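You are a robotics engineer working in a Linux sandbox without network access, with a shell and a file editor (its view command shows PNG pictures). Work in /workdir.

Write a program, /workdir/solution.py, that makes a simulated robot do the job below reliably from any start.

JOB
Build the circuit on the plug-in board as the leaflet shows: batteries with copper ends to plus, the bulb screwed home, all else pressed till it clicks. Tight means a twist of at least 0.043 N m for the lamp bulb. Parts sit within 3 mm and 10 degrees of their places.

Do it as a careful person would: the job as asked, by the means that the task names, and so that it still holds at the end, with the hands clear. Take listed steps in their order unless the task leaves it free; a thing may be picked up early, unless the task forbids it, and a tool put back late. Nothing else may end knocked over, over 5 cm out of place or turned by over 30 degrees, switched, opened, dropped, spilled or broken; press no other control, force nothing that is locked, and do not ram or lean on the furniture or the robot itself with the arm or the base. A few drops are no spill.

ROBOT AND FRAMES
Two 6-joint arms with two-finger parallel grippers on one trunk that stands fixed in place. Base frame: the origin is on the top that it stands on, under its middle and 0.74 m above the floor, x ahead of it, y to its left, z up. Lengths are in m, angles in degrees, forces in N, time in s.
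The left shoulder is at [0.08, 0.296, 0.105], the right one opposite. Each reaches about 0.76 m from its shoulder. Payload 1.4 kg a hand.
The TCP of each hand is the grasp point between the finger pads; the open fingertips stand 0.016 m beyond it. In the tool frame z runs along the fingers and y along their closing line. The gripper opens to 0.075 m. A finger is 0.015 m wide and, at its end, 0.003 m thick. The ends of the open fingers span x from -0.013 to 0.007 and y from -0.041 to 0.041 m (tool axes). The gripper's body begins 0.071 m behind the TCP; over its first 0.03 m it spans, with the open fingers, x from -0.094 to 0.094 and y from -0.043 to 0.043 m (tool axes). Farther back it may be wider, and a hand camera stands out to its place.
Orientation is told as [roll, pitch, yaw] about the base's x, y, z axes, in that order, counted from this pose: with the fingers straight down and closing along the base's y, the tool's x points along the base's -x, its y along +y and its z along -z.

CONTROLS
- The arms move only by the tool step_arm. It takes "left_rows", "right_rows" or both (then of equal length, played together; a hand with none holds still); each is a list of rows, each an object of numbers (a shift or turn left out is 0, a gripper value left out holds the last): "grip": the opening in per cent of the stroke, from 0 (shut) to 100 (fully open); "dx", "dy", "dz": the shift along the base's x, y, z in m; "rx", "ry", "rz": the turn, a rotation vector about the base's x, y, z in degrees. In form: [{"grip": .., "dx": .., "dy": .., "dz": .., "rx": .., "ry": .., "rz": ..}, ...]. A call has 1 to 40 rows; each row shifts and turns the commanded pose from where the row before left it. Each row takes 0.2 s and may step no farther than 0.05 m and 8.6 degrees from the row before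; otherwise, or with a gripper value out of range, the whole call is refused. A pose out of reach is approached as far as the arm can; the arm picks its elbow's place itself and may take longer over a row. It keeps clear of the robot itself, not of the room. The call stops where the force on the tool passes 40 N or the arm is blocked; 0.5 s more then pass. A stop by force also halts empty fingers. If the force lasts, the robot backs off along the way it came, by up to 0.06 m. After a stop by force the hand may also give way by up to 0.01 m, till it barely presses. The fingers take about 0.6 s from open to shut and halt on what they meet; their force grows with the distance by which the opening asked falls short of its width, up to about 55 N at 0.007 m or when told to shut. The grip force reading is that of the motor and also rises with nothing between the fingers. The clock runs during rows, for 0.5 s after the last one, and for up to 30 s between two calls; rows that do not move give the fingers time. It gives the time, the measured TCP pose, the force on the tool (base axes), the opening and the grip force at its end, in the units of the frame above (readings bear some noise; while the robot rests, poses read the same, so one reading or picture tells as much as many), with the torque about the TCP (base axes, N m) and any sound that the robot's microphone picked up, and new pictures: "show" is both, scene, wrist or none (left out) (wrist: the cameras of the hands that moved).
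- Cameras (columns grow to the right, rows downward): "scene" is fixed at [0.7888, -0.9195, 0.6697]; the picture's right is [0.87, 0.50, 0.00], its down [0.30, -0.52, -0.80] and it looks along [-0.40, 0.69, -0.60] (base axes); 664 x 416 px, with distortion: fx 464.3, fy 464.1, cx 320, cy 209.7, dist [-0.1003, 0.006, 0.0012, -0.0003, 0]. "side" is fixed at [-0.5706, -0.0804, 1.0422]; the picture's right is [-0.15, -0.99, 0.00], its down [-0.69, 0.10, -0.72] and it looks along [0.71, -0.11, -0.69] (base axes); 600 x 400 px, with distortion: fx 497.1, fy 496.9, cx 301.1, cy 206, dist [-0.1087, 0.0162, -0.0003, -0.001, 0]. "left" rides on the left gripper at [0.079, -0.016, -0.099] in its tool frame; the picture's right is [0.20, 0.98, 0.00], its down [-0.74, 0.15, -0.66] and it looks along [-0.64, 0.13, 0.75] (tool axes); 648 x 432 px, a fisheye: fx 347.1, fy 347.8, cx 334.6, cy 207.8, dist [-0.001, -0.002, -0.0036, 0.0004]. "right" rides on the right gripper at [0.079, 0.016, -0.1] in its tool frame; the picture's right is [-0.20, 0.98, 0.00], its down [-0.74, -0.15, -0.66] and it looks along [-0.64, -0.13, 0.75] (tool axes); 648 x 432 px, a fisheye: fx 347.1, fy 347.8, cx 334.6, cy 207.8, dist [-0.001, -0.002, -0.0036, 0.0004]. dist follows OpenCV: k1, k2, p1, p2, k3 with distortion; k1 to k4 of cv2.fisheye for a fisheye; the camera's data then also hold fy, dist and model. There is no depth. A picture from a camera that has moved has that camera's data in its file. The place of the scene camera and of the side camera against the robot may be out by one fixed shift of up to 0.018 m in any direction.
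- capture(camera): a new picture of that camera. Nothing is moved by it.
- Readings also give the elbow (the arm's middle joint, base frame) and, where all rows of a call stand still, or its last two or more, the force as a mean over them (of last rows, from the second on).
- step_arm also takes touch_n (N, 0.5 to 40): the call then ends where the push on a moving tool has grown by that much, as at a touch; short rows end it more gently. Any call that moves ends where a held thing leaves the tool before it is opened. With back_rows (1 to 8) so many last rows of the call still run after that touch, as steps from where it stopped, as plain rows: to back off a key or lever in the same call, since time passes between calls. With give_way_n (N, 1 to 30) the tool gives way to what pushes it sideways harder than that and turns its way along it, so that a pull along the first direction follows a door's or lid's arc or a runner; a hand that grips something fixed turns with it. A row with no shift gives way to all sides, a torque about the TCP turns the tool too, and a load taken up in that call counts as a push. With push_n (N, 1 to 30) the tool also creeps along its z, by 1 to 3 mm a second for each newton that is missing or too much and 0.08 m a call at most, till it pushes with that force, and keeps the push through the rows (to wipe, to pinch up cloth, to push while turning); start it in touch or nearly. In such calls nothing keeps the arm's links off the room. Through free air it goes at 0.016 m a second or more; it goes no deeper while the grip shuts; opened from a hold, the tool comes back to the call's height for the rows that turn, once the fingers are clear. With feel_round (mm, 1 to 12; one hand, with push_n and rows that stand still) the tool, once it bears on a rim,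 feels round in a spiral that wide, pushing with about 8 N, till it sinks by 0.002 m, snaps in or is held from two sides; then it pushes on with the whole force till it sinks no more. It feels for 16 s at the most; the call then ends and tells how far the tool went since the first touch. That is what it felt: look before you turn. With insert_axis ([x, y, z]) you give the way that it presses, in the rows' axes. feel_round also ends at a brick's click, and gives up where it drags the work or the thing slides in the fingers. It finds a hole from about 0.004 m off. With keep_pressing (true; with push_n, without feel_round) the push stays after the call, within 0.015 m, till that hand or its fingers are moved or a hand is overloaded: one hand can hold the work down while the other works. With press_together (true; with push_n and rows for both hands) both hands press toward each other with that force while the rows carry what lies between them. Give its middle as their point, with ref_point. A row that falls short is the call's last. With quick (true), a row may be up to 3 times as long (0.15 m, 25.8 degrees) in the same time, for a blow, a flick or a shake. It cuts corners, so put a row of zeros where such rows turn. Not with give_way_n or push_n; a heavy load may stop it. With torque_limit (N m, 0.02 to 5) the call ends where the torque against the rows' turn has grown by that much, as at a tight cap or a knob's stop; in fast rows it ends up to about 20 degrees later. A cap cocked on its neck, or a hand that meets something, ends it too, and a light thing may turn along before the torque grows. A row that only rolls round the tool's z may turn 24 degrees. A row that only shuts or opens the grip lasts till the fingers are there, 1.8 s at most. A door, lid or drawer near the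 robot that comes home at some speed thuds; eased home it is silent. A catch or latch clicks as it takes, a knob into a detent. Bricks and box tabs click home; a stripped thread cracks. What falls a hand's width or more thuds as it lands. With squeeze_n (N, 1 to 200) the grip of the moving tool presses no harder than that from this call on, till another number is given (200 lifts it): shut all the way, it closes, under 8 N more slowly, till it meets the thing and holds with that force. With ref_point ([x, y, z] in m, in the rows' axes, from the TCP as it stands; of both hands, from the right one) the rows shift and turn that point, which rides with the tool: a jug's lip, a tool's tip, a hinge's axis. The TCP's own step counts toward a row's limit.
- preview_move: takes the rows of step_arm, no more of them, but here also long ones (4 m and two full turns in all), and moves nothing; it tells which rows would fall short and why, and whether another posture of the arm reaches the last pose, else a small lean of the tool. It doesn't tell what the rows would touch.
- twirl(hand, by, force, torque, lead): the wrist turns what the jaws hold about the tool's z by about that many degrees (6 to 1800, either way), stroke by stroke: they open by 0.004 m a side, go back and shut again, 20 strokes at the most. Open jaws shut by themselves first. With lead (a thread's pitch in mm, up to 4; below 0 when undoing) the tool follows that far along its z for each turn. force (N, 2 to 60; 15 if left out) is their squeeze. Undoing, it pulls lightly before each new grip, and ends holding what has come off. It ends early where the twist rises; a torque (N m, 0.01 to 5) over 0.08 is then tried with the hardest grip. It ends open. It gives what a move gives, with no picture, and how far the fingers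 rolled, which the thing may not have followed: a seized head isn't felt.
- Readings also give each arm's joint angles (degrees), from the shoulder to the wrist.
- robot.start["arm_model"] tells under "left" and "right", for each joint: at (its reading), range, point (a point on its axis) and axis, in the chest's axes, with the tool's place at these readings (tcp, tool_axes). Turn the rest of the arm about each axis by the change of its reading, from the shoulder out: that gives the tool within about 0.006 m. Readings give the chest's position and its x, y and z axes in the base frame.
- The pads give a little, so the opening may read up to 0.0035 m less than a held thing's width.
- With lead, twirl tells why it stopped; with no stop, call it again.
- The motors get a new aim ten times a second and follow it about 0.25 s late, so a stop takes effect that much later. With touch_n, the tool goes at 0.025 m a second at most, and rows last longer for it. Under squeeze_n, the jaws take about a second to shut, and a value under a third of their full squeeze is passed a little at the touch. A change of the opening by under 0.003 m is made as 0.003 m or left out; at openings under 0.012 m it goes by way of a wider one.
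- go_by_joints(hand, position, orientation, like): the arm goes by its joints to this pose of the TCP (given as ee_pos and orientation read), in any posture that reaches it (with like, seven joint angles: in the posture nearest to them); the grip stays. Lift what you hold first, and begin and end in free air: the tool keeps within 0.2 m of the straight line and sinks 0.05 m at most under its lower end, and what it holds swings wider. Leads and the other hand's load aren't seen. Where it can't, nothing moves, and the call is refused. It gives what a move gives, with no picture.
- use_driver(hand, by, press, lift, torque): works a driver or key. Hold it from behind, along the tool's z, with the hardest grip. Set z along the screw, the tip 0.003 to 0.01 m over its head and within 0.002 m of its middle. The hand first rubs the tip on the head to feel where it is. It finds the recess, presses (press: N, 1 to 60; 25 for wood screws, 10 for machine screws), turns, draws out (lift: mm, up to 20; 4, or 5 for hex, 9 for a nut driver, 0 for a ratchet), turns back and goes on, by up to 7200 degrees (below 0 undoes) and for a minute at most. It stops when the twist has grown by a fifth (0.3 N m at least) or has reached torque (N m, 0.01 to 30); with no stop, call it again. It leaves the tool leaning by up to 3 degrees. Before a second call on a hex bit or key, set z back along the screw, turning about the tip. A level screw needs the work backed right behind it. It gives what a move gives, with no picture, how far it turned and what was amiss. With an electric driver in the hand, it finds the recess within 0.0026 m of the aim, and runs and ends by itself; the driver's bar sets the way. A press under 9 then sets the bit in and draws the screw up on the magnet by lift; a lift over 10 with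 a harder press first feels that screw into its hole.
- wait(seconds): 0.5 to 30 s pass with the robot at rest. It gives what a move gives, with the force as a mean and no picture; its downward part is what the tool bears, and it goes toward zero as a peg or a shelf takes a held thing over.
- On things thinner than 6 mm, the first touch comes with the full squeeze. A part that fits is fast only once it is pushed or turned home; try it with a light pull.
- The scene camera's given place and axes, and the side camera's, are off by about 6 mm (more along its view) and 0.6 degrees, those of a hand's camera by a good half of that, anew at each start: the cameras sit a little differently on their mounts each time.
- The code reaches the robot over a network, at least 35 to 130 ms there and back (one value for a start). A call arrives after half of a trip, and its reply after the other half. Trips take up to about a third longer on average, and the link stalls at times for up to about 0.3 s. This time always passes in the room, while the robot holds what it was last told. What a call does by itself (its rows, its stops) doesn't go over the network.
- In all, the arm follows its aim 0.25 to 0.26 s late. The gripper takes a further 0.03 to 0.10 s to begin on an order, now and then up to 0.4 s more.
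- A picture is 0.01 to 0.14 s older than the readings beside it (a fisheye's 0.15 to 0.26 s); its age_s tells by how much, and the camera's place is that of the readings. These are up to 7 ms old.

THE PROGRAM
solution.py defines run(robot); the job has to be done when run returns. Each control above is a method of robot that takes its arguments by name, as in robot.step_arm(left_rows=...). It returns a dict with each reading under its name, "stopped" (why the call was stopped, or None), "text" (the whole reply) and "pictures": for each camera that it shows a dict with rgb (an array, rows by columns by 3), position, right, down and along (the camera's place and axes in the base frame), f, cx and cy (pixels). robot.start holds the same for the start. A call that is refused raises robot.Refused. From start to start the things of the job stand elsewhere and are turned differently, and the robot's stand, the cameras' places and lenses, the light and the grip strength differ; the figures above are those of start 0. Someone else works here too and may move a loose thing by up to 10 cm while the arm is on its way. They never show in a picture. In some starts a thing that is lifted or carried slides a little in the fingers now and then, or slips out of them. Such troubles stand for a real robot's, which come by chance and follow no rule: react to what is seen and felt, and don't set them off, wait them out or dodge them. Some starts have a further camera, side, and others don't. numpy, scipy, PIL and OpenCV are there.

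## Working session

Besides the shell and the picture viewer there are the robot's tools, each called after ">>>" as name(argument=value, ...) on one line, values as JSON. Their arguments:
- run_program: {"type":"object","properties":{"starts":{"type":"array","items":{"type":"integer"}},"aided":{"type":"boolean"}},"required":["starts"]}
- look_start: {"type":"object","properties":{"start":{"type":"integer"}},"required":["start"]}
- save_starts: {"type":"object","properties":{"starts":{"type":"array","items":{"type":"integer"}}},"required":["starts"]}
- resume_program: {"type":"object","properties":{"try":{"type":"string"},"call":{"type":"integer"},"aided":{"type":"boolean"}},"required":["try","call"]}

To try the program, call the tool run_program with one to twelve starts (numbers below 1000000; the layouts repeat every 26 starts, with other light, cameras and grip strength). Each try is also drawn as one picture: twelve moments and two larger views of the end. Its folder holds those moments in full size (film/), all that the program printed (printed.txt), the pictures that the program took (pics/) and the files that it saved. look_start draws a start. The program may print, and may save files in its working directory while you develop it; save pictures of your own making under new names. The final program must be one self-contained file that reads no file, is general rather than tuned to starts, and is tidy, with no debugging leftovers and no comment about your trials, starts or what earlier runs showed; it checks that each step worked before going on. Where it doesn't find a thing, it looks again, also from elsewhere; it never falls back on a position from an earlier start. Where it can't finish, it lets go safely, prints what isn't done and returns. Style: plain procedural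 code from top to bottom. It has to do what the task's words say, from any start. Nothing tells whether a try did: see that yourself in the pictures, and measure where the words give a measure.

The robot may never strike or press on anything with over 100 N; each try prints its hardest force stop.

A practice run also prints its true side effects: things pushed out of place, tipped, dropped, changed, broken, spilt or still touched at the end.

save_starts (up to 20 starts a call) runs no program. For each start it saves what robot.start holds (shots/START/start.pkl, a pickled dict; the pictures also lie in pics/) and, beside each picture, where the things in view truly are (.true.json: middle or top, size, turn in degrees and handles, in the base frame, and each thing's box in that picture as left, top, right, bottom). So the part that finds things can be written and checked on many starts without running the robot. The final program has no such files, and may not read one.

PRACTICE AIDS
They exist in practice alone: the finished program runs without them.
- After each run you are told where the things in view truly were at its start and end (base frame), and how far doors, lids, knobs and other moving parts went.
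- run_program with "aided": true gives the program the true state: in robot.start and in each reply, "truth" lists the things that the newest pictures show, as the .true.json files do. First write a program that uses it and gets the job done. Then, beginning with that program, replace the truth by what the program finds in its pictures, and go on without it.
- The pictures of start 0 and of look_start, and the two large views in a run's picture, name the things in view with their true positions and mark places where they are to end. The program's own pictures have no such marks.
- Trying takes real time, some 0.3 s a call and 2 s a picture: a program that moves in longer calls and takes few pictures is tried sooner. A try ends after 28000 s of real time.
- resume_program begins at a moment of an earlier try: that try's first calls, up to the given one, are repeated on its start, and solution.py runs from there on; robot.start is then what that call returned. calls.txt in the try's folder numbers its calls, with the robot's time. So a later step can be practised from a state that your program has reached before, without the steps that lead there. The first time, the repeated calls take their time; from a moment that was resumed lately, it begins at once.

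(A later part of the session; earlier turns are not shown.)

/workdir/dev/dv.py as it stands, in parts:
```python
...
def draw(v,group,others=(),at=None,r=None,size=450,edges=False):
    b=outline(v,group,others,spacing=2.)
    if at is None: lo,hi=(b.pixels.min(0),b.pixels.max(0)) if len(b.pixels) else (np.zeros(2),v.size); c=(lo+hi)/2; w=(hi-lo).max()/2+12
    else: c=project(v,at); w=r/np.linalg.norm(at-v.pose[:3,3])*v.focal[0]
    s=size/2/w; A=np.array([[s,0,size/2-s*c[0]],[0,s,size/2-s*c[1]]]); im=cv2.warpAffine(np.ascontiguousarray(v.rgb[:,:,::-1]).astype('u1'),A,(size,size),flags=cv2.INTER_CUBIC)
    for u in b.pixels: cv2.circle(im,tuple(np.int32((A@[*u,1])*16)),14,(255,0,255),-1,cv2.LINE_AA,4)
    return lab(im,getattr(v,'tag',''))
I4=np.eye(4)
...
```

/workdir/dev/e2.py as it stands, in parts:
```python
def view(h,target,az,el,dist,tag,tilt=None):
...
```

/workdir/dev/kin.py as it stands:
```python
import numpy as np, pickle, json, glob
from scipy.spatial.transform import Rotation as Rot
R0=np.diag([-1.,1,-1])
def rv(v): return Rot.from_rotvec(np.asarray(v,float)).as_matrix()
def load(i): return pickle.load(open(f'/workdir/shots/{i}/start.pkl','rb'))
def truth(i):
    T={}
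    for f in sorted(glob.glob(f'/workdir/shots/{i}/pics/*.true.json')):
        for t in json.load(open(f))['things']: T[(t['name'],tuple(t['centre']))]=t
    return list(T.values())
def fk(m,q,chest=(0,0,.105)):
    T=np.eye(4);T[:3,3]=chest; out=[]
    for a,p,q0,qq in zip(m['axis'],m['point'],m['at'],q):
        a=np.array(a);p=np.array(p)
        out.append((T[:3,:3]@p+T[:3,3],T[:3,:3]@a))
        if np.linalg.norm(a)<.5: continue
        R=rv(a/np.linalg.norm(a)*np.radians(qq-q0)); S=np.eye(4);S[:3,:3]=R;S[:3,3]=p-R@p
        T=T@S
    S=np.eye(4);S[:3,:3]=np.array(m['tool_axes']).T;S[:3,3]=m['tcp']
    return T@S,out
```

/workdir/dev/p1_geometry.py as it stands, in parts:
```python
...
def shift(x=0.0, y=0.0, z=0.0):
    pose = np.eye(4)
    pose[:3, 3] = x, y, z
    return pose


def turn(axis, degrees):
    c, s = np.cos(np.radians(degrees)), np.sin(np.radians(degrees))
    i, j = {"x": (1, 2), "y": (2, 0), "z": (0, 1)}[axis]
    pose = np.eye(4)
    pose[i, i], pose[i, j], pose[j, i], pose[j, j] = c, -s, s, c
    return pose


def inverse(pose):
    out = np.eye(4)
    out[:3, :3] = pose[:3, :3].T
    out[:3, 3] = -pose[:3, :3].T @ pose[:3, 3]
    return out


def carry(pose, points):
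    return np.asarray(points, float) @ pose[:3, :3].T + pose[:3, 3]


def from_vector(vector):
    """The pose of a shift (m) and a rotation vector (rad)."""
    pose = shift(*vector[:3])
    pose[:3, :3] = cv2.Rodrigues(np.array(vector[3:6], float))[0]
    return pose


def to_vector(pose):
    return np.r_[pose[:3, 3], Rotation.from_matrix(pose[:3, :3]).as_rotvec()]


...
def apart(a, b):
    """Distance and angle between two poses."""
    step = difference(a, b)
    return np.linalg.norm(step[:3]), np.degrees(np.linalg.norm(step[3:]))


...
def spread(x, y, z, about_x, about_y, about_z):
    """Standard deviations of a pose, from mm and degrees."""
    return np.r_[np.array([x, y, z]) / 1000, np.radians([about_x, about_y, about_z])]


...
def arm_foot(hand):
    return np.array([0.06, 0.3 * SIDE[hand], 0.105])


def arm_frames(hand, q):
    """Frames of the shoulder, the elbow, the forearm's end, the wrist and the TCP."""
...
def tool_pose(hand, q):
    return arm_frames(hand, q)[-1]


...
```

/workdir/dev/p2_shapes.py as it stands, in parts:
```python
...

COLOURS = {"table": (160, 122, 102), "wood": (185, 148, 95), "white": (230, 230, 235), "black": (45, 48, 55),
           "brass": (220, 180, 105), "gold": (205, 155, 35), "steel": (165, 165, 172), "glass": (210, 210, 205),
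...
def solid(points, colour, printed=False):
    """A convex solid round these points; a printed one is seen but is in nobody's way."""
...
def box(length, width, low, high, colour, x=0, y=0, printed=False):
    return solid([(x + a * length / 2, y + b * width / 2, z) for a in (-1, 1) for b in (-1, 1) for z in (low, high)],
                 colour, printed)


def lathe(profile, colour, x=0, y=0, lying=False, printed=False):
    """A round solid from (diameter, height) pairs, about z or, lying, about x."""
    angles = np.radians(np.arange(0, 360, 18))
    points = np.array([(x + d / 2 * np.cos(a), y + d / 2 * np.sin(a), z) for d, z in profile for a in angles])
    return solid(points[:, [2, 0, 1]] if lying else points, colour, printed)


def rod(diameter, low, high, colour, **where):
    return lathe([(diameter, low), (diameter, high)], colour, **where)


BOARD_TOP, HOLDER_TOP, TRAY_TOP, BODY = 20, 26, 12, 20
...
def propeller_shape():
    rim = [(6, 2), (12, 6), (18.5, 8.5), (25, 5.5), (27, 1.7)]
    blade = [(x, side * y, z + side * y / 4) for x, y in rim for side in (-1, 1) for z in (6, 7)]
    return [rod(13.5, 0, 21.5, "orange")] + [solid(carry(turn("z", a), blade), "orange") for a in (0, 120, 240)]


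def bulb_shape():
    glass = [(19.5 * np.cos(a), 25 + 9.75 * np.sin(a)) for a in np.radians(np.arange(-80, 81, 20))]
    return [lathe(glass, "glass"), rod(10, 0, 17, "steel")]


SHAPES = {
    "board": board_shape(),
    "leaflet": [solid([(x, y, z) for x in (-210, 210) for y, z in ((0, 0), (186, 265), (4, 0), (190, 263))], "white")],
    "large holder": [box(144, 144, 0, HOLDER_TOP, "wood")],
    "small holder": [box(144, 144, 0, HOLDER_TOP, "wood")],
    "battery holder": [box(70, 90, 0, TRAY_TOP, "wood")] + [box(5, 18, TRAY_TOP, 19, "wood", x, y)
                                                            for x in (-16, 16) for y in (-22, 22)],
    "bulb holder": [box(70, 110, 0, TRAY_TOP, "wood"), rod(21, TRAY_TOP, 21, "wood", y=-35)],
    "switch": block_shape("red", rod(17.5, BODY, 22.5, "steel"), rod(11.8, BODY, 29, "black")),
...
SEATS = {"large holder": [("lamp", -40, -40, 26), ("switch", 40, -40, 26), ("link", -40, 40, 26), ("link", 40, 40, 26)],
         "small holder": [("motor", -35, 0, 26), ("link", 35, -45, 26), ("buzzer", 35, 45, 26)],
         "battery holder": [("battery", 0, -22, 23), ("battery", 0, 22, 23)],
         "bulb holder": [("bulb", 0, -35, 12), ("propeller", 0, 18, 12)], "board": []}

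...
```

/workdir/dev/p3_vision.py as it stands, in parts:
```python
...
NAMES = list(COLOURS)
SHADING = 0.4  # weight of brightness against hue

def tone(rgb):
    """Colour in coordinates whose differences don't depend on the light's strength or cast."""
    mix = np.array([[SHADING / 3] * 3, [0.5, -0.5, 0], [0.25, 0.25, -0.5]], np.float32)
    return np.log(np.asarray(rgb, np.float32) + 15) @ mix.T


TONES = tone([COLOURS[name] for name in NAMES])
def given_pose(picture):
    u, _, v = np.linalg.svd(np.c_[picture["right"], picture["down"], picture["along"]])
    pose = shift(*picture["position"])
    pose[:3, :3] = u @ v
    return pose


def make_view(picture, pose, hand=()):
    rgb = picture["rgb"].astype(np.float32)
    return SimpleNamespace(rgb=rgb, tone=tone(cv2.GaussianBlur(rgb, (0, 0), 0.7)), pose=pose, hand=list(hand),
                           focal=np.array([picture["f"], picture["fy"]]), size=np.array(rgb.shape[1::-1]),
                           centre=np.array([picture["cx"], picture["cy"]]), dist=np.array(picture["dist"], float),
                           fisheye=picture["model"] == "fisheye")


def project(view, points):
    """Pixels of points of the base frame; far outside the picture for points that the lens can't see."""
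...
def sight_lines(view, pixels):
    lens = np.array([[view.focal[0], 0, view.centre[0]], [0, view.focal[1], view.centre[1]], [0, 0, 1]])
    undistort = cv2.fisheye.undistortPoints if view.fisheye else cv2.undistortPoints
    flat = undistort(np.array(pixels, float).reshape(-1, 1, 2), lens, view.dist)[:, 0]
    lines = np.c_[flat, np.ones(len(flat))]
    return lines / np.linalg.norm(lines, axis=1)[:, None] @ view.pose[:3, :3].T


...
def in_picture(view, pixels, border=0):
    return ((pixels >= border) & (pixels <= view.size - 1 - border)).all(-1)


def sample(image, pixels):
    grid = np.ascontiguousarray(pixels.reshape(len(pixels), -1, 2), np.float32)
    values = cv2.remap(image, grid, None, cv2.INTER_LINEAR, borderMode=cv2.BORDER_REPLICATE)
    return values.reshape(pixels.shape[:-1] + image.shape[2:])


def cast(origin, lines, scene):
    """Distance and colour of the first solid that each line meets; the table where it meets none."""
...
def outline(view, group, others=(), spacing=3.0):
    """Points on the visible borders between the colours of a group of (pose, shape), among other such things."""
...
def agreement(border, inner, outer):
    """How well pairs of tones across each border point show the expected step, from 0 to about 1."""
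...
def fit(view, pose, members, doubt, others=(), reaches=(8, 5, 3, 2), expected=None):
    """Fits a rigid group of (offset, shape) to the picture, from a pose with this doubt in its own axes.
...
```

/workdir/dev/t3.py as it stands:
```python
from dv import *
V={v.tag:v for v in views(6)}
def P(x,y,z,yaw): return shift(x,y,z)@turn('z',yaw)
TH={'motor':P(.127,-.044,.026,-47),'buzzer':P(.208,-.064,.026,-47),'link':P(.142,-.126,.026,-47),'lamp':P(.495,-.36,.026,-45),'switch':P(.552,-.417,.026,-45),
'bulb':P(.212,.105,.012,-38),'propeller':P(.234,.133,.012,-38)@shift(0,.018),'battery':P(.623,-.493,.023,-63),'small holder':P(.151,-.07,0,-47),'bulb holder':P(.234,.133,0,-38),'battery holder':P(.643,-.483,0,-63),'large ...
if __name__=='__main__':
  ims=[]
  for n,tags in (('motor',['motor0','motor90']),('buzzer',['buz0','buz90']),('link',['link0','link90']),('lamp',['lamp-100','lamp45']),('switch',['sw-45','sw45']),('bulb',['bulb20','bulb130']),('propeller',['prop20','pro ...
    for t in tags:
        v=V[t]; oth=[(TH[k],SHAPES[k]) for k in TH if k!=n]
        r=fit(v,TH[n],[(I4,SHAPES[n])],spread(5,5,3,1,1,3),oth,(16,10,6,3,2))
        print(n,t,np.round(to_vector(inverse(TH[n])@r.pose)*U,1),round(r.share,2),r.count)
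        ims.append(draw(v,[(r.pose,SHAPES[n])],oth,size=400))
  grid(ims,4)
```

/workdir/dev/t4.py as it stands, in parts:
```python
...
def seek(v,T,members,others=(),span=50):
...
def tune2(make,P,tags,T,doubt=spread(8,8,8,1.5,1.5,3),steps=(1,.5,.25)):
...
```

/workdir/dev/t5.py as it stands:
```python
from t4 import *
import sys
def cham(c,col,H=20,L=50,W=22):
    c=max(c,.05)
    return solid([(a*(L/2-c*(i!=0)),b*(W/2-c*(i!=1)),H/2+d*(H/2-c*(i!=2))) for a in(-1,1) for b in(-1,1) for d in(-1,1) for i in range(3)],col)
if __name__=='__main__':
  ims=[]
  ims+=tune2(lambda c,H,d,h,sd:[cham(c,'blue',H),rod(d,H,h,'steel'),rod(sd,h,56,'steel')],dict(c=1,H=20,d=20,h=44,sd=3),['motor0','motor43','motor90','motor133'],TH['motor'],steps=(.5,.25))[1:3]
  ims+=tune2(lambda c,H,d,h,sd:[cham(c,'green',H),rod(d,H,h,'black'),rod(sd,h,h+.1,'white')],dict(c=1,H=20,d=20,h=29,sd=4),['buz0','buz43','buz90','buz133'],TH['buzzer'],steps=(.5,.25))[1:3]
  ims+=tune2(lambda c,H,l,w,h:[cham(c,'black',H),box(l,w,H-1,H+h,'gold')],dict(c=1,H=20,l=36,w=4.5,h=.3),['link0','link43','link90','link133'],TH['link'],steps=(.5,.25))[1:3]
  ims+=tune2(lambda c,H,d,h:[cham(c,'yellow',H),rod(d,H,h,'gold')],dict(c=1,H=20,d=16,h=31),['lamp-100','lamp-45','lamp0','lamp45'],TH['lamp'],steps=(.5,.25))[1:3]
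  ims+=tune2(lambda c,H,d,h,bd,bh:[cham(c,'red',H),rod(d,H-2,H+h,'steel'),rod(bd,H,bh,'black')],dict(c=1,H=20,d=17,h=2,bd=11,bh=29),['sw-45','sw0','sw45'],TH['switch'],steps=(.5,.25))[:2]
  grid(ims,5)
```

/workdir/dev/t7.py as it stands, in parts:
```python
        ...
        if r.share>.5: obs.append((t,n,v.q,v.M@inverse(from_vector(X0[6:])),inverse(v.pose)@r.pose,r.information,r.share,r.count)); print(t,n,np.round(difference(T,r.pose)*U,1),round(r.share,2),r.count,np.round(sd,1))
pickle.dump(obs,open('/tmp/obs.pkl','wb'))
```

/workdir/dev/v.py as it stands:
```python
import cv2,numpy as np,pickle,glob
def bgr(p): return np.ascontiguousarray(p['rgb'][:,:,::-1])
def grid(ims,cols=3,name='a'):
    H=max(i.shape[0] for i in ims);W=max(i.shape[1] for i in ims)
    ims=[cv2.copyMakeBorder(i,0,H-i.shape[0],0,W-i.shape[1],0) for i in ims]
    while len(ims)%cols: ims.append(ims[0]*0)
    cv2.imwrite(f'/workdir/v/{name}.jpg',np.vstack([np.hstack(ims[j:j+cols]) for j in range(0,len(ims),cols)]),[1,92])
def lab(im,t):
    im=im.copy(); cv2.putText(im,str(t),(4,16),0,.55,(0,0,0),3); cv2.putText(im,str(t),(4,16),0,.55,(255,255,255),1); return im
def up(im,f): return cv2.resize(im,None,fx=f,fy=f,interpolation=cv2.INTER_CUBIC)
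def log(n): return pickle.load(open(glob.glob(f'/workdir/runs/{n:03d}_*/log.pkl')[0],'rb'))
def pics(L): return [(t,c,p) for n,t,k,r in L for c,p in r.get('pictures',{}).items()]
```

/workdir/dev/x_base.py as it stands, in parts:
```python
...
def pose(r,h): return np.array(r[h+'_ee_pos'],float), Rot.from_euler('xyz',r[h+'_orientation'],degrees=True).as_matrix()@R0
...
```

```bash
cd /workdir/dev && cat > t8.py <<'E'
from dv import *
import sys
obs=pickle.load(open('/tmp/obs.pkl','rb')); obs=[o for o in obs if o[7]>190]
def P(x,y,z,yaw): return shift(x,y,z)@turn('z',yaw)
TH={'board':P(.3741,-.1958,0,-59.33),'small holder':P(.151,-.07,0,-47),'bulb holder':P(.234,.133,0,-38),'battery holder':P(.643,-.483,0,-63),'large holder':P(.552,-.3605,0,-45)}
names=list(TH); h='right'
def levers(q):
    sh,el,fo,wr,t=arm_frames(h,q); com=carry(t,[-.03,0,-.1]); out=np.zeros(6)
    for j,(F,ax) in enumerate(((sh,1),(el,1),(fo,1),(wr,2),(wr,0))): out[j+1]=-np.cross(F[:3,ax],com-F[:3,3])[2]*(-1 if ax==2 else 1)
    return out
floor=np.diag(spread(.7,.7,.7,.25,.25,.25)**2)
W=[np.linalg.cholesky(np.linalg.inv(4*np.linalg.inv(o[5]+1e-3*np.eye(6))+floor)).T for o in obs]
LV=[levers(o[2]) for o in obs]
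def raw(x):
    out=[]
    for o,lv in zip(obs,LV):
        k=names.index(o[1]); L=TH[o[1]]@from_vector([x[12+3*k],x[13+3*k],x[27]*(k==0),0,0,x[14+3*k]])
        F=shift(*arm_foot(h)); base=F@from_vector([0,0,x[36],x[34],x[35],0])@inverse(F)
        out.append(to_vector(inverse(L)@base@tool_pose(h,o[2]+x[:6]+x[28:34]*lv)@o[3]@from_vector(x[6:12])@o[4]))
    return out
def solve(nm,**free):
    sd=np.r_[[3]*6,spread(3,3,3,.4,.4,.4),np.tile([.0006,.0006,.008],5),free.get('top',1e-6),[free.get('sag',1e-6)]*6,[free.get('tilt',1e-6)]*2,free.get('z',1e-6)]
    f=lambda y: np.r_[np.concatenate([w@r for w,r in zip(W,raw(y*sd))]),y]
    s=least_squares(f,np.zeros(len(sd)),loss='soft_l1'); x=s.x*sd
    print(nm,'cost %.1f'%s.cost,'q',x[:6].round(2),'M',(x[6:12]*U).round(2),'top %.1f'%(x[27]*1e3),'sag',x[28:34].round(1),'tilt',(x[34:36]*57.3).round(2),'z %.1f'%(x[36]*1e3)); return x
print(len(obs))
solve('plain'); solve('top',top=.005); solve('top sag',top=.005,sag=5); x=solve('top tilt',top=.005,tilt=.02);x=solve('all',top=.005,tilt=.02,sag=5,z=.005)
R=np.array(raw(x))*U
for n in names: k=[i for i,o in enumerate(obs) if o[1]==n]; print(n,len(k),R[k].mean(0).round(1),R[k].std(0).round(1))
E
python t8.py
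```

```text
41
plain cost 215.2 q [ 2.02 -0.88  2.59 -1.01  3.69 -5.04] M [ 1.05  2.69 -4.07  0.19  0.33  0.08] top 0.0 sag [ 0. -0.  0.  0.  0. -0.] tilt [-0. -0.] z -0.0
top cost 213.5 q [ 2.03 -0.81  2.32 -0.76  3.69 -5.03] M [ 0.98  2.88 -4.35  0.17  0.33  0.08] top 1.3 sag [-0.  0. -0. -0.  0. -0.] tilt [-0. -0.] z -0.0
top sag cost 179.0 q [ 2.14  1.33 -0.47 -0.11  3.71 -5.03] M [ 0.55  0.18 -2.73  0.08  0.29  0.09] top -0.4 sag [ 0.  -4.   5.7  5.7  3.6 -0. ] tilt [-0. -0.] z -0.0
top tilt cost 114.4 q [ 1.78  1.44  1.18 -0.34  3.07 -5.15] M [ 0.79  2.6  -4.43  0.16  0.32  0.1 ] top 2.5 sag [0. 0. 0. 0. 0. 0.] tilt [-0.26 -1.69] z -0.0
all cost 106.5 q [ 1.84  1.76  0.17  0.13  3.08 -5.15] M [ 0.63  0.38 -2.53  0.18  0.28  0.09] top 2.4 sag [ 0.  -0.8  1.7  5.7  9.2 -0. ] tilt [-0.17 -1.7 ] z 0.3
board 26 [ 0.1  0.   0.   0.  -0.1 -0. ] [1.2 0.8 0.6 0.2 0.2 0.3]
small holder 2 [-0.4 -0.3 -0.6  0.3 -0.3 -0.2] [0.4 0.  0.2 0.4 0.3 0.2]
bulb holder 4 [-3.4  1.5 -0.5 -0.7 -0.1  0.3] [2.8 4.8 4.7 0.4 0.4 0.1]
battery holder 6 [ 1.5  1.  -1.6  0.6  0.6  0.6] [2.7 2.3 2.1 1.1 1.2 0.8]
large holder 3 [-0.2 -0.3 -0.2 -0.   0.3 -0. ] [0.4 0.5 0.2 0.3 0.2 0.2]
```

```bash
cd /workdir/dev && cat > t9.py <<'E'
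from t4 import *
def members(n): return [(I4,SHAPES[n])]+[(shift(x/1e3,y/1e3,z/1e3),SHAPES[k]) for k,x,y,z in SEATS[n]]
ims=[]
for n,t in (('large holder','lamp45'),('battery holder','bat-30'),('battery holder','sw0'),('bulb holder','buz90'),('bulb holder','bulb52'),('small holder','link133')):
    v=V[t]; T=TH[n]; m=members(n)
    r=fit(v,seek(v,T,m,(),40),m,spread(10,10,10,3,3,3),(),(10,6,4,3,2,2)); print(n,t,r.share)
    ims.append(draw(v,[(r.pose@o,s) for o,s in m],size=560))
grid(ims,3)
E
python t9.py
```

```text
large holder lamp45 0.5857740585774058
battery holder bat-30 0.5454545454545454
battery holder sw0 0.6679841897233202
bulb holder buz90 0.6927083333333334
bulb holder bulb52 0.34971098265895956
small holder link133 0.4719424460431655
```

View /workdir/v/a.jpg

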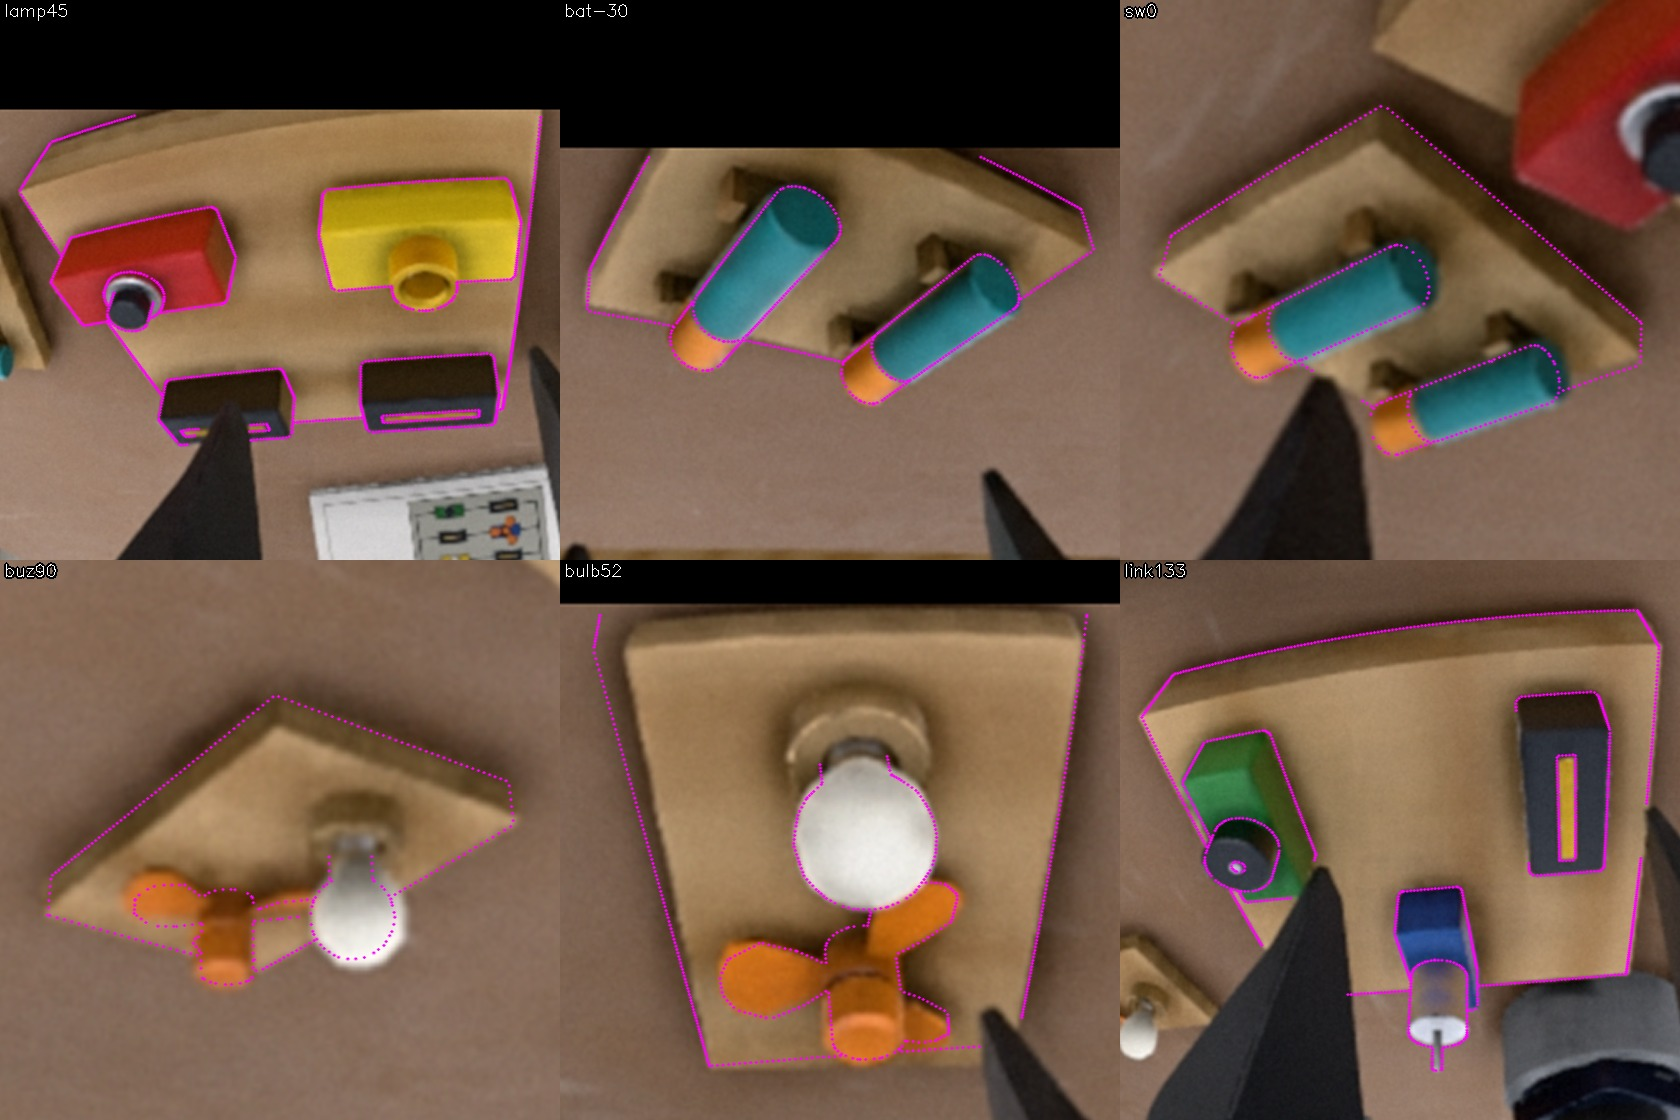

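```bash
cd /workdir/dev && cat > t10.py <<'E'
from dv import *
from kin import truth,load
def tp(t,z=0): return shift(*t['centre'][:2],z)@turn('z',t['yaw'])
B=[];Pp=[]
for i in range(26):
    T=truth(i); g=lambda n:[t for t in T if t['name']==n]
    if g('bulb holder') and g('lamp bulb') and g('toy propeller'):
        H=inverse(tp(g('bulb holder')[0])); B.append(carry(H,g('lamp bulb')[0]['centre'])); Pp.append(carry(H,g('toy propeller')[0]['centre']))
print(np.mean(B,0)*1e3,np.std(B,0)*1e3,np.mean(Pp,0)*1e3,np.std(Pp,0)*1e3)
print(sorted({t['name'] for i in range(26) for t in truth(i)}))
for i in range(26):
    T=truth(i); g=lambda n:[t for t in T if t['name']==n]
    if g('battery holder') and len(g('battery'))==2: H=inverse(tp(g('battery holder')[0])); print(i,[ (carry(H,b['centre'])*1e3).round(1).tolist() for b in g('battery')],g('battery holder')[0]['size'])
# colours
S={}
for i in range(26):
    st=load(i); T=truth(i)
    for c in ('scene','side'):
        p=st['pictures'][c]; v=make_view(p,given_pose(p))
        def get(name,loc,z):
            o=[]
            for t in T:
                if t['name']==name:
                    px=project(v,carry(tp(t),[[*l,z] for l in loc])); 
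                    if in_picture(v,px).all(): o+=list(sample(v.tone,px))
            return np.median(o,0) if o else np.full(3,np.nan)
        for k,a in dict(white=('circuit board',[(0,0),(.05,0),(-.05,0),(0,-.045),(.05,.045)],.02),table=('circuit board',[(0,-.125),(.15,0),(-.15,0),(.14,-.11),(-.14,-.11)],0),wood=('lamp block',[(.04,.04),(.02,.04),(.06,.04)],.026)).items(): S.setdefault(k,[]).append(get(*a))
for k in S: print(k,np.nanpercentile(S[k],[5,50,95],axis=0).T.round(2).tolist(),tone(COLOURS[k]))
for k in ('table','wood'): print(k,'-white',np.nanpercentile(np.array(S[k])-S['white'],[5,50,95],axis=0).T.round(2).tolist())
print(np.c_[np.array(S['table'])[::2],np.array(S['wood'])[::2]].round(2))
E
python t10.py
```

```text
[  0.0104 -35.9823  30.    ] [0.3743 0.4203 0.    ] [ 4.4928 18.0064 23.    ] [0.3592 0.4023 0.    ]
['battery', 'battery holder', 'bulb holder', 'buzzer block', 'circuit board', 'lamp block', 'lamp bulb', 'large block holder', 'leaflet', 'link block', 'motor block', 'small block holder', 'switch block', 'toy propeller']
8 [[-1.3, -21.0, 23.0], [-0.8, 23.3, 23.0]] [0.07, 0.09, 0.021]
13 [[-0.7, -20.6, 23.0], [-0.8, 23.8, 23.0]] [0.07, 0.09, 0.021]
16 [[-0.6, -21.0, 23.0], [-0.7, 22.8, 23.0]] [0.07, 0.09, 0.021]
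19 [[-0.7, -20.6, 23.0], [-0.6, 23.3, 23.0]] [0.07, 0.09, 0.021]
22 [[-0.7, -20.6, 23.0], [-0.9, 23.3, 23.0]] [0.07, 0.09, 0.021]
white [[2.12, 2.2, 2.23], [-0.02, -0.01, 0.02], [-0.02, 0.0, 0.03]] [ 2.2032  0.     -0.0101]
table [[1.85, 1.92, 1.98], [0.07, 0.09, 0.12], [0.11, 0.14, 0.17]] [1.9796 0.1224 0.1401]
wood [[1.86, 1.99, 2.04], [0.06, 0.1, 0.14], [0.16, 0.22, 0.4]] [2.0123 0.1023 0.2478]
table -white [[-0.34, -0.27, -0.2], [0.09, 0.1, 0.11], [0.12, 0.13, 0.15]]
wood -white [[-0.32, -0.21, -0.16], [0.08, 0.11, 0.12], [0.17, 0.22, 0.39]]
[[2.   0.09 0.12 2.04 0.09 0.17]
 [1.86 0.11 0.16 1.96 0.1  0.21]
 [1.92 0.09 0.14 1.97 0.1  0.23]
 [1.93 0.1  0.13 2.01 0.09 0.19]
 [1.92 0.08 0.11 1.99 0.09 0.19]
 [1.94 0.08 0.12 2.02 0.08 0.2 ]
 [1.87 0.08 0.15 2.   0.1  0.22]
 [1.91 0.11 0.16 2.01 0.12 0.23]
 [1.96 0.08 0.12 1.93 0.11 0.18]
 [1.88 0.11 0.17 1.94 0.12 0.25]
 [1.96 0.09 0.14 2.   0.11 0.21]
 [1.85 0.11 0.17 1.97 0.12 0.25]
 [1.92 0.08 0.12 2.02 0.08 0.19]
 [1.86 0.11 0.15 1.97 0.11 0.21]
 [1.89 0.1  0.16 2.   0.12 0.24]
 [1.92 0.09 0.14 2.   0.1  0.22]
 [1.73 0.09 0.13 1.94 0.1  0.23]
 [1.9  0.07 0.14 2.   0.07 0.17]
 [1.87 0.09 0.14 1.84 0.01 0.04]
 [1.91 0.11 0.16 1.98 0.12 0.24]
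 [1.86 0.12 0.18 2.   0.13 0.25]
 [1.96 0.08 0.12 2.06 0.08 0.18]
 [1.95 0.1  0.13 2.03 0.09 0.22]
 [1.87 0.1  0.16 1.92 0.12 0.24]
 [1.92 0.08 0.13 1.92 0.08 0.19]
 [1.95 0.1  0.16 2.02 0.11 0.23]]
```

```bash
cd /workdir/dev && cat > t11.py <<'E'
from t5 import *
def mv(sh,T): return [solid(carry(T,p.corners)*1e3,p.colour) for p in sh]
def mk(bd,bz,neck,d,h,R,w,rm,z,pit,px):
    glass=[(bd*np.cos(a),bz+bd/2*np.sin(a)) for a in np.radians(np.arange(-80,81,20))]
    bulb=[lathe(glass+[(10,neck)],'glass'),rod(10,0,neck,'steel')]
    rim=[(6,2),((6+rm)/2,w*.7),(rm,w),(R-2,w*.65),(R,w*.2)]
    bl=[(x,s*y,z+s*y*pit/10+k) for x,y in rim for s in(-1,1) for k in(-.5,.5)]
    pr=[rod(d,0,h,'orange')]+[solid(carry(turn('z',a),bl),'orange') for a in(0,120,240)]
    return [box(70,110,0,12,'wood'),rod(22,12,21,'wood',y=-36)]+mv(bulb,shift(0,-.036,.012))+mv(pr,shift(px/1e3,.018,.012))
ims=tune2(mk,dict(bd=20,bz=25,neck=13,d=14.5,h=22,R=29,w=9,rm=20,z=6.5,pit=2.5,px=0),['bulb20','bulb52','bulb90','bulb130','prop52','prop90','buz90','link90'],shift(-.005,.006,.01)@TH['bulb holder'],steps=(1,.5))
grid(ims,4)
E
time python t11.py 2>&1 | tail
```

```text
1.134 {'bd': 21.5, 'bz': 25.5, 'neck': 14.5, 'd': 15.0, 'h': 21.0, 'R': 28.5, 'w': 9, 'rm': 21.5, 'z': 5.0, 'pit': 3.0, 'px': 0}
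[[-1.1  2.3 -2.1  0.9  1.8  0. ]
 [-0.8  0.7 -1.8  0.6  1.1  0.2]
 [-3.1  1.4 -2.4  1.2  1.6  0.1]
 [-2.6 -1.9 -3.3  1.1  0.9 -0.3]
 [-0.5  1.1 -3.   1.4  1.7  0.4]
 [-2.4  0.3 -2.7  1.2  1.2  0. ]
 [-5.2 11.3 -5.8  0.8  0.8 -0.4]
 [-5.  12.1 -3.4 -0.7  0.1 -0.4]]
real	0m9.945s
user	0m9.669s
sys	0m0.512s
```

View /workdir/v/a.jpg

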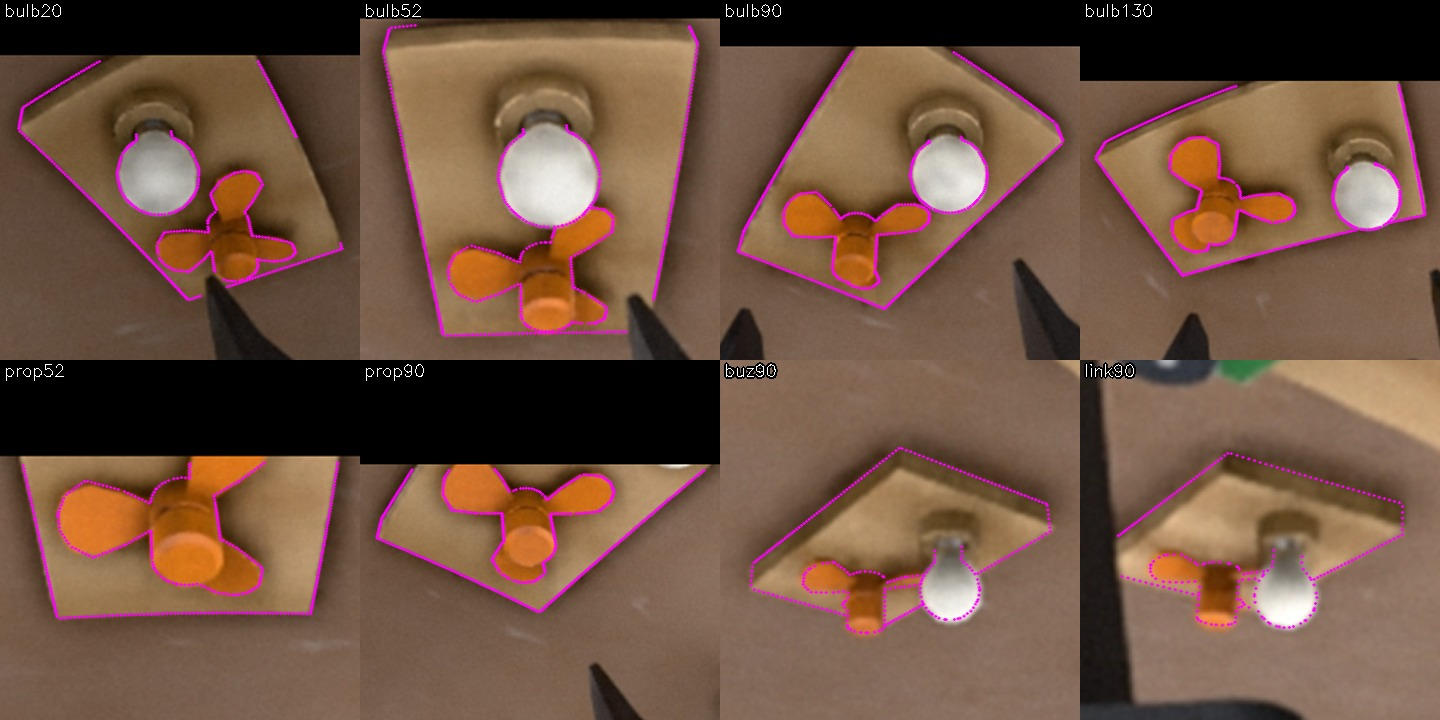

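```bash
cd /workdir/dev && python - <<'E'
s=open('p2_shapes.py').read()
s=s.replace('''    rim = [(6, 2), (12, 6), (18.5, 8.5), (25, 5.5), (27, 1.7)]
    blade = [(x, side * y, z + side * y / 4) for x, y in rim for side in (-1, 1) for z in (6, 7)]
    return [rod(13.5, 0, 21.5, "orange")]''','''    rim = [(6, 2), (13.5, 6.2), (21, 8.8), (26, 5.7), (28, 1.8)]
    blade = [(x, side * y, z + 0.3 * side * y) for x, y in rim for side in (-1, 1) for z in (4.5, 5.5)]
    return [rod(14.5, 0, 21.2, "orange")]''')
s=s.replace('''(19.5 * np.cos(a), 25 + 9.75 * np.sin(a))''','''(20.6 * np.cos(a), 25.2 + 10.3 * np.sin(a))''').replace('''[lathe(glass, "glass"), rod(10, 0, 17, "steel")]''','''[lathe(glass + [(10, 14)], "glass"), rod(10, 0, 14, "steel")]''')
s=s.replace('rod(21, TRAY_TOP, 21, "wood", y=-35)','rod(22, TRAY_TOP, 21, "wood", y=-36)').replace('("bulb", 0, -35, 12)','("bulb", 0, -36, 12)').replace('("battery", 0, -22, 23), ("battery", 0, 22, 23)','("battery", 0, -21, 23), ("battery", 0, 23, 23)')
s=s.replace('''[box(5, 18, TRAY_TOP, 19, "wood", x, y)
                                                            for x in (-16, 16) for y in (-22, 22)]''','''[box(5, 22, TRAY_TOP, 21, "wood", x, y)
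                                                            for x in (-16, 16) for y in (-22, 22)]''')
s=s.replace('"table": (160, 122, 102), "wood": (185, 148, 95)','"table": (140, 112, 92), "wood": (172, 140, 92)')
open('p2_shapes.py','w').write(s)
E
cat > p4_finding.py <<'E'


# ---------------------------------------------------------------- finding things anywhere on the table

CELL = 0.005
TABLE = np.stack(np.meshgrid(np.arange(-0.2, 0.95, CELL), np.arange(-0.95, 0.95, CELL), indexing="ij"), -1)
ON_TABLE = spread(10, 10, 0.3, 0.2, 0.2, 6)


def likeness(view, colour):
    """How much each pixel looks like this colour, from 0 to 1."""
    return np.exp(-0.5 * ((view.tone - TONES[NAMES.index(colour)]) ** 2 @ np.float32([0.13, 0.07, 0.07]) ** -2))


def probes(members):
    """Points of the top of a group, and of the table round it, by colour."""
    corners = np.vstack([carry(offset, part.corners) for offset, shape in members for part in shape])
    axes = [np.arange(low - 0.012, high + 0.013, 0.002) for low, high in zip(corners.min(0), corners.max(0))]
    ground = np.stack(np.meshgrid(axes[0], axes[1], [0], indexing="ij"), -1)[:, :, 0]
    distance, seen = cast(np.array([0, 0, 5]), np.reshape(ground - (0, 0, 5), (-1, 3)) / 5, members)
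    points = ground.reshape(-1, 3) + np.outer(np.where(seen > 0, 5 - distance, 0), (0, 0, 1))
    by_colour = {}
    for index in np.unique(seen):
        inside = cv2.erode(np.uint8(seen == index).reshape(ground.shape[:2]), np.ones((4, 4), np.uint8)).ravel() > 0
        if inside.sum() > 3:
            by_colour[NAMES[index]] = points[inside][np.linspace(0, inside.sum() - 1, 17).astype(int)]
    return by_colour


def candidates(view, members, count):
    """The poses on the table at which the picture's colours suit a group best."""
    margin, layers, terms = 50, {}, []
    for colour, points in probes(members).items():
        likely = likeness(view, colour)
        for x, y, z in points:
            level = round(z / 0.008) * 0.008
            if (colour, level) not in layers:
                pixels = project(view, np.dstack([TABLE, np.full(TABLE.shape[:2], level)]))
                layer = np.where(in_picture(view, pixels), sample(likely, pixels), 0.2).astype(np.float32)
                layers[colour, level] = np.pad(layer, margin)
            terms.append((layers[colour, level], (x, y, 0)))
    rows, columns = TABLE.shape[:2]
    yaws = np.arange(0, 360, 10)
    score = np.zeros((len(yaws), rows, columns), np.float32)
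    for k, yaw in enumerate(yaws):
        cells = np.round(carry(turn("z", yaw), [point for _, point in terms]) / CELL).astype(int) + margin
        for (layer, _), (i, j, _) in zip(terms, cells):
            score[k] += layer[i:i + rows, j:j + columns]
    poses = []
    for _ in range(count):
        k, i, j = np.unravel_index(score.argmax(), score.shape)
        poses.append(shift(*TABLE[i, j]) @ turn("z", yaws[k]))
        score[np.arange(k - 2, k + 3) % len(yaws), max(i - 4, 0):i + 5, max(j - 4, 0):j + 5] = 0
    return poses


def aligned(view, pose, members, others=(), span=30):
    """The pose, moved across the line of sight to where the outline suits the picture best."""
    border = outline(view, [(pose @ offset, shape) for offset, shape in members], others, spacing=4)
    if len(border.points) < 8:
        return pose
    steps = np.linspace(-span, span, 2 * min(span, 20) + 1)
    moves = np.stack(np.meshgrid(steps, steps), -1).reshape(-1, 2)
    pixels, across = border.pixels[:, None] + moves, 2.5 * border.normals[:, None]
    score = np.minimum(agreement(border, sample(view.tone, pixels - across), sample(view.tone, pixels + across)), 0.7)
    middle, eye = border.points.mean(0), view.pose[:3, 3]
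    line = sight_lines(view, project(view, middle) + moves[score.mean(0).argmax()])[0]
    return shift(*(eye + line * np.linalg.norm(middle - eye) - middle)) @ pose


def colour_match(view, pose, members, others=()):
    """The least share, among a group's main colours, of pixels that show the colour expected there."""
    group = [(pose @ offset, shape) for offset, shape in members]
    corners = project(view, np.vstack([carry(at, part.corners) for at, shape in group for part in shape]))
    low, high = np.maximum(corners.min(0), 0), np.minimum(corners.max(0), view.size - 1)
    if (high <= low).any():
        return 0.0
    pixels = np.stack(np.meshgrid(*np.linspace(low, high, 50).T), -1).reshape(-1, 2)
    lines = sight_lines(view, pixels)
    distance, seen = cast(view.pose[:3, 3], lines, group)
    seen[cast(view.pose[:3, 3], lines, [*others, *view.hand])[0] < distance] = 0
    misses = (sample(view.tone, pixels) - TONES[seen]) / (0.2, 0.11, 0.11)
    right = (misses ** 2).sum(1) < 3
    shares = [right[seen == index].mean() for index in np.unique(seen) if index and NAMES[index] not in SHINY
              and (seen == index).sum() > 25]
    return min(shares, default=0.0)
E
sed -i 's/^SHADING = 0.4/SHINY = ("steel", "brass", "gold")\nSHADING = 0.4/' p3_vision.py
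cat > t12.py <<'E'
from dv import *
from kin import truth,load
import sys
def tp(t,z=0): return shift(*t['centre'][:2],z)@turn('z',t['yaw'])
def members(n): return [(I4,SHAPES[n])]+[(shift(x/1e3,y/1e3,z/1e3),SHAPES[k]) for k,x,y,z in SEATS[n]]
def true_poses(i):
    T=truth(i); g=lambda n:[t for t in T if t['name']==n]; o={}
    for n,k,off in (('board','circuit board',I4),('large holder','lamp block',shift(.04,.04)),('small holder','motor block',shift(.035)),('bulb holder','lamp bulb',shift(0,.036)),('leaflet','leaflet',shift(0,-.0965))):
        if g(k): o[n]=tp(g(k)[0])@off
    b=g('battery')
    if len(b)==2: o['battery holder']=shift(*np.mean([k['centre'][:2] for k in b],0))@turn('z',b[0]['yaw'])@shift(0,-.001)
    return o
if __name__=='__main__':
  out=[]
  for i in range(int(sys.argv[1]),26,2):
    st=load(i); TP=true_poses(i)
    for c in ('scene','side','left','right'):
        p=st['pictures'][c]; v=make_view(p,given_pose(p))
        for n in SEATS:
            m=members(n); t0=time.time(); res=[]
            for T in candidates(v,m,4):
                r=fit(v,T,m,ON_TABLE if c[0]=='s' else spread(15,15,15,4,4,6),(),(4,3,2) if c[0]=='s' else (16,10,6,4,3,2))
                d=apart(r.pose,TP[n]) if n in TP else (9,9)
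                res.append((r.share,r.count,colour_match(v,r.pose,m),*d))
            out.append((i,c,n,res,time.time()-t0,n in TP and in_picture(v,project(v,TP[n][:3,3]))))
  pickle.dump(out,open('/tmp/det%s.pkl'%sys.argv[1],'wb'))
E
export OMP_NUM_THREADS=1; time (python t12.py 0 & python t12.py 1; wait)
cat > t13.py <<'E'
import pickle,numpy as np
o=pickle.load(open('/tmp/det0.pkl','rb'))+pickle.load(open('/tmp/det1.pkl','rb'))
print('time',np.mean([k[4] for k in o]))
for n in ('board','large holder','small holder','battery holder','bulb holder'):
  for cs in (('scene',),('side',),('left','right')):
    G=[];Bd=[];vis=0;first=0
    for i,c,nn,res,t,inp in o:
        if nn!=n or c not in cs: continue
        ok=[r[3]<(.04 if c[0]=='s' else .12) and r[4]<20 for r in res]; vis+=inp
        g=[r for r,k in zip(res,ok) if k]
        if g: b=max(g,key=lambda r:r[0]*r[2]); G.append(b[:3]); first+=ok[int(np.argmax([r[0]*r[2] for r in res]))]
        Bd+=[(round(r[0],2),r[1],round(r[2],2),round(r[3],2),round(r[4])) for r,k in zip(res,ok) if not k and r[1]>25]
    print(n,cs[0],'vis',vis,'found',len(G),'best',first,'share,colour',np.percentile(np.array(G)[:,[0,2]],[0,20,50],axis=0).T.round(2).tolist() if G else '','bad',[tuple(map(float,k)) for k in sorted(Bd,key=lambda r:-r[0]*r[2])[:2]])
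E
python t13.py
```

```text
time 0.26582074577991777
board scene vis 26 found 6 best 3 share,colour [[0.05, 0.08, 0.11], [0.0, 0.02, 0.09]] bad [(0.14, 450.0, 0.26, 0.02, 90.0), (0.12, 473.0, 0.27, 0.01, 91.0)]
board side vis 26 found 7 best 4 share,colour [[0.07, 0.23, 0.31], [0.0, 0.03, 0.13]] bad [(0.33, 264.0, 0.34, 0.05, 179.0), (0.3, 303.0, 0.29, 0.03, 179.0)]
board left vis 11 found 2 best 2 share,colour [[0.26, 0.27, 0.29], [0.4, 0.44, 0.5]] bad [(0.32, 102.0, 0.49, 0.38, 24.0), (0.19, 613.0, 0.54, 0.05, 75.0)]
large holder scene vis 26 found 18 best 17 share,colour [[0.1, 0.21, 0.6], [0.0, 0.0, 0.0]] bad [(0.03, 30.0, 0.96, 0.49, 83.0), (0.15, 263.0, 0.14, 0.04, 1.0)]
large holder side vis 26 found 19 best 16 share,colour [[0.07, 0.2, 0.47], [0.0, 0.0, 0.0]] bad [(0.04, 118.0, 0.36, 0.44, 42.0), (0.06, 122.0, 0.15, 0.47, 23.0)]
large holder left vis 23 found 6 best 5 share,colour [[0.13, 0.18, 0.21], [0.0, 0.0, 0.0]] bad [(0.56, 32.0, 1.0, 0.02, 180.0), (0.05, 77.0, 0.99, 0.39, 61.0)]
small holder scene vis 26 found 12 best 11 share,colour [[0.12, 0.61, 0.7], [0.0, 0.05, 0.17]] bad [(0.04, 108.0, 0.43, 0.21, 134.0), (0.11, 177.0, 0.0, 0.29, 139.0)]
small holder side vis 26 found 5 best 5 share,colour [[0.65, 0.69, 0.72], [0.01, 0.04, 0.11]] bad [(0.07, 87.0, 0.64, 0.56, 142.0), (0.03, 173.0, 0.0, 0.41, 82.0)]
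small holder left vis 3 found 0 best 0 share,colour  bad [(0.11, 282.0, 0.0, 0.25, 169.0), (0.02, 340.0, 0.0, 0.26, 136.0)]
battery holder scene vis 26 found 18 best 18 share,colour [[0.47, 0.63, 0.72], [0.19, 0.38, 0.45]] bad [(0.35, 91.0, 0.26, 0.04, 1.0), (0.38, 117.0, 0.17, 0.06, 3.0)]
battery holder side vis 26 found 5 best 5 share,colour [[0.64, 0.65, 0.69], [0.4, 0.42, 0.47]] bad [(0.32, 71.0, 0.26, 0.05, 1.0), (0.32, 88.0, 0.24, 0.04, 1.0)]
battery holder left vis 22 found 2 best 2 share,colour [[0.32, 0.41, 0.55], [0.36, 0.39, 0.45]] bad [(0.29, 124.0, 0.12, 0.01, 109.0), (0.17, 102.0, 0.13, 0.03, 76.0)]
bulb holder scene vis 26 found 14 best 14 share,colour [[0.3, 0.51, 0.72], [0.11, 0.18, 0.44]] bad [(0.33, 58.0, 0.34, 0.02, 38.0), (0.26, 62.0, 0.35, 0.03, 32.0)]
bulb holder side vis 26 found 12 best 12 share,colour [[0.44, 0.58, 0.75], [0.05, 0.23, 0.42]] bad [(0.45, 47.0, 0.25, 0.04, 13.0), (0.3, 44.0, 0.21, 0.02, 23.0)]
bulb holder left vis 3 found 0 best 0 share,colour  bad [(0.18, 28.0, 0.93, 0.56, 86.0), (0.26, 92.0, 0.49, 0.45, 165.0)]
real	1m10.713s
user	2m18.015s
sys	0m0.631s
```

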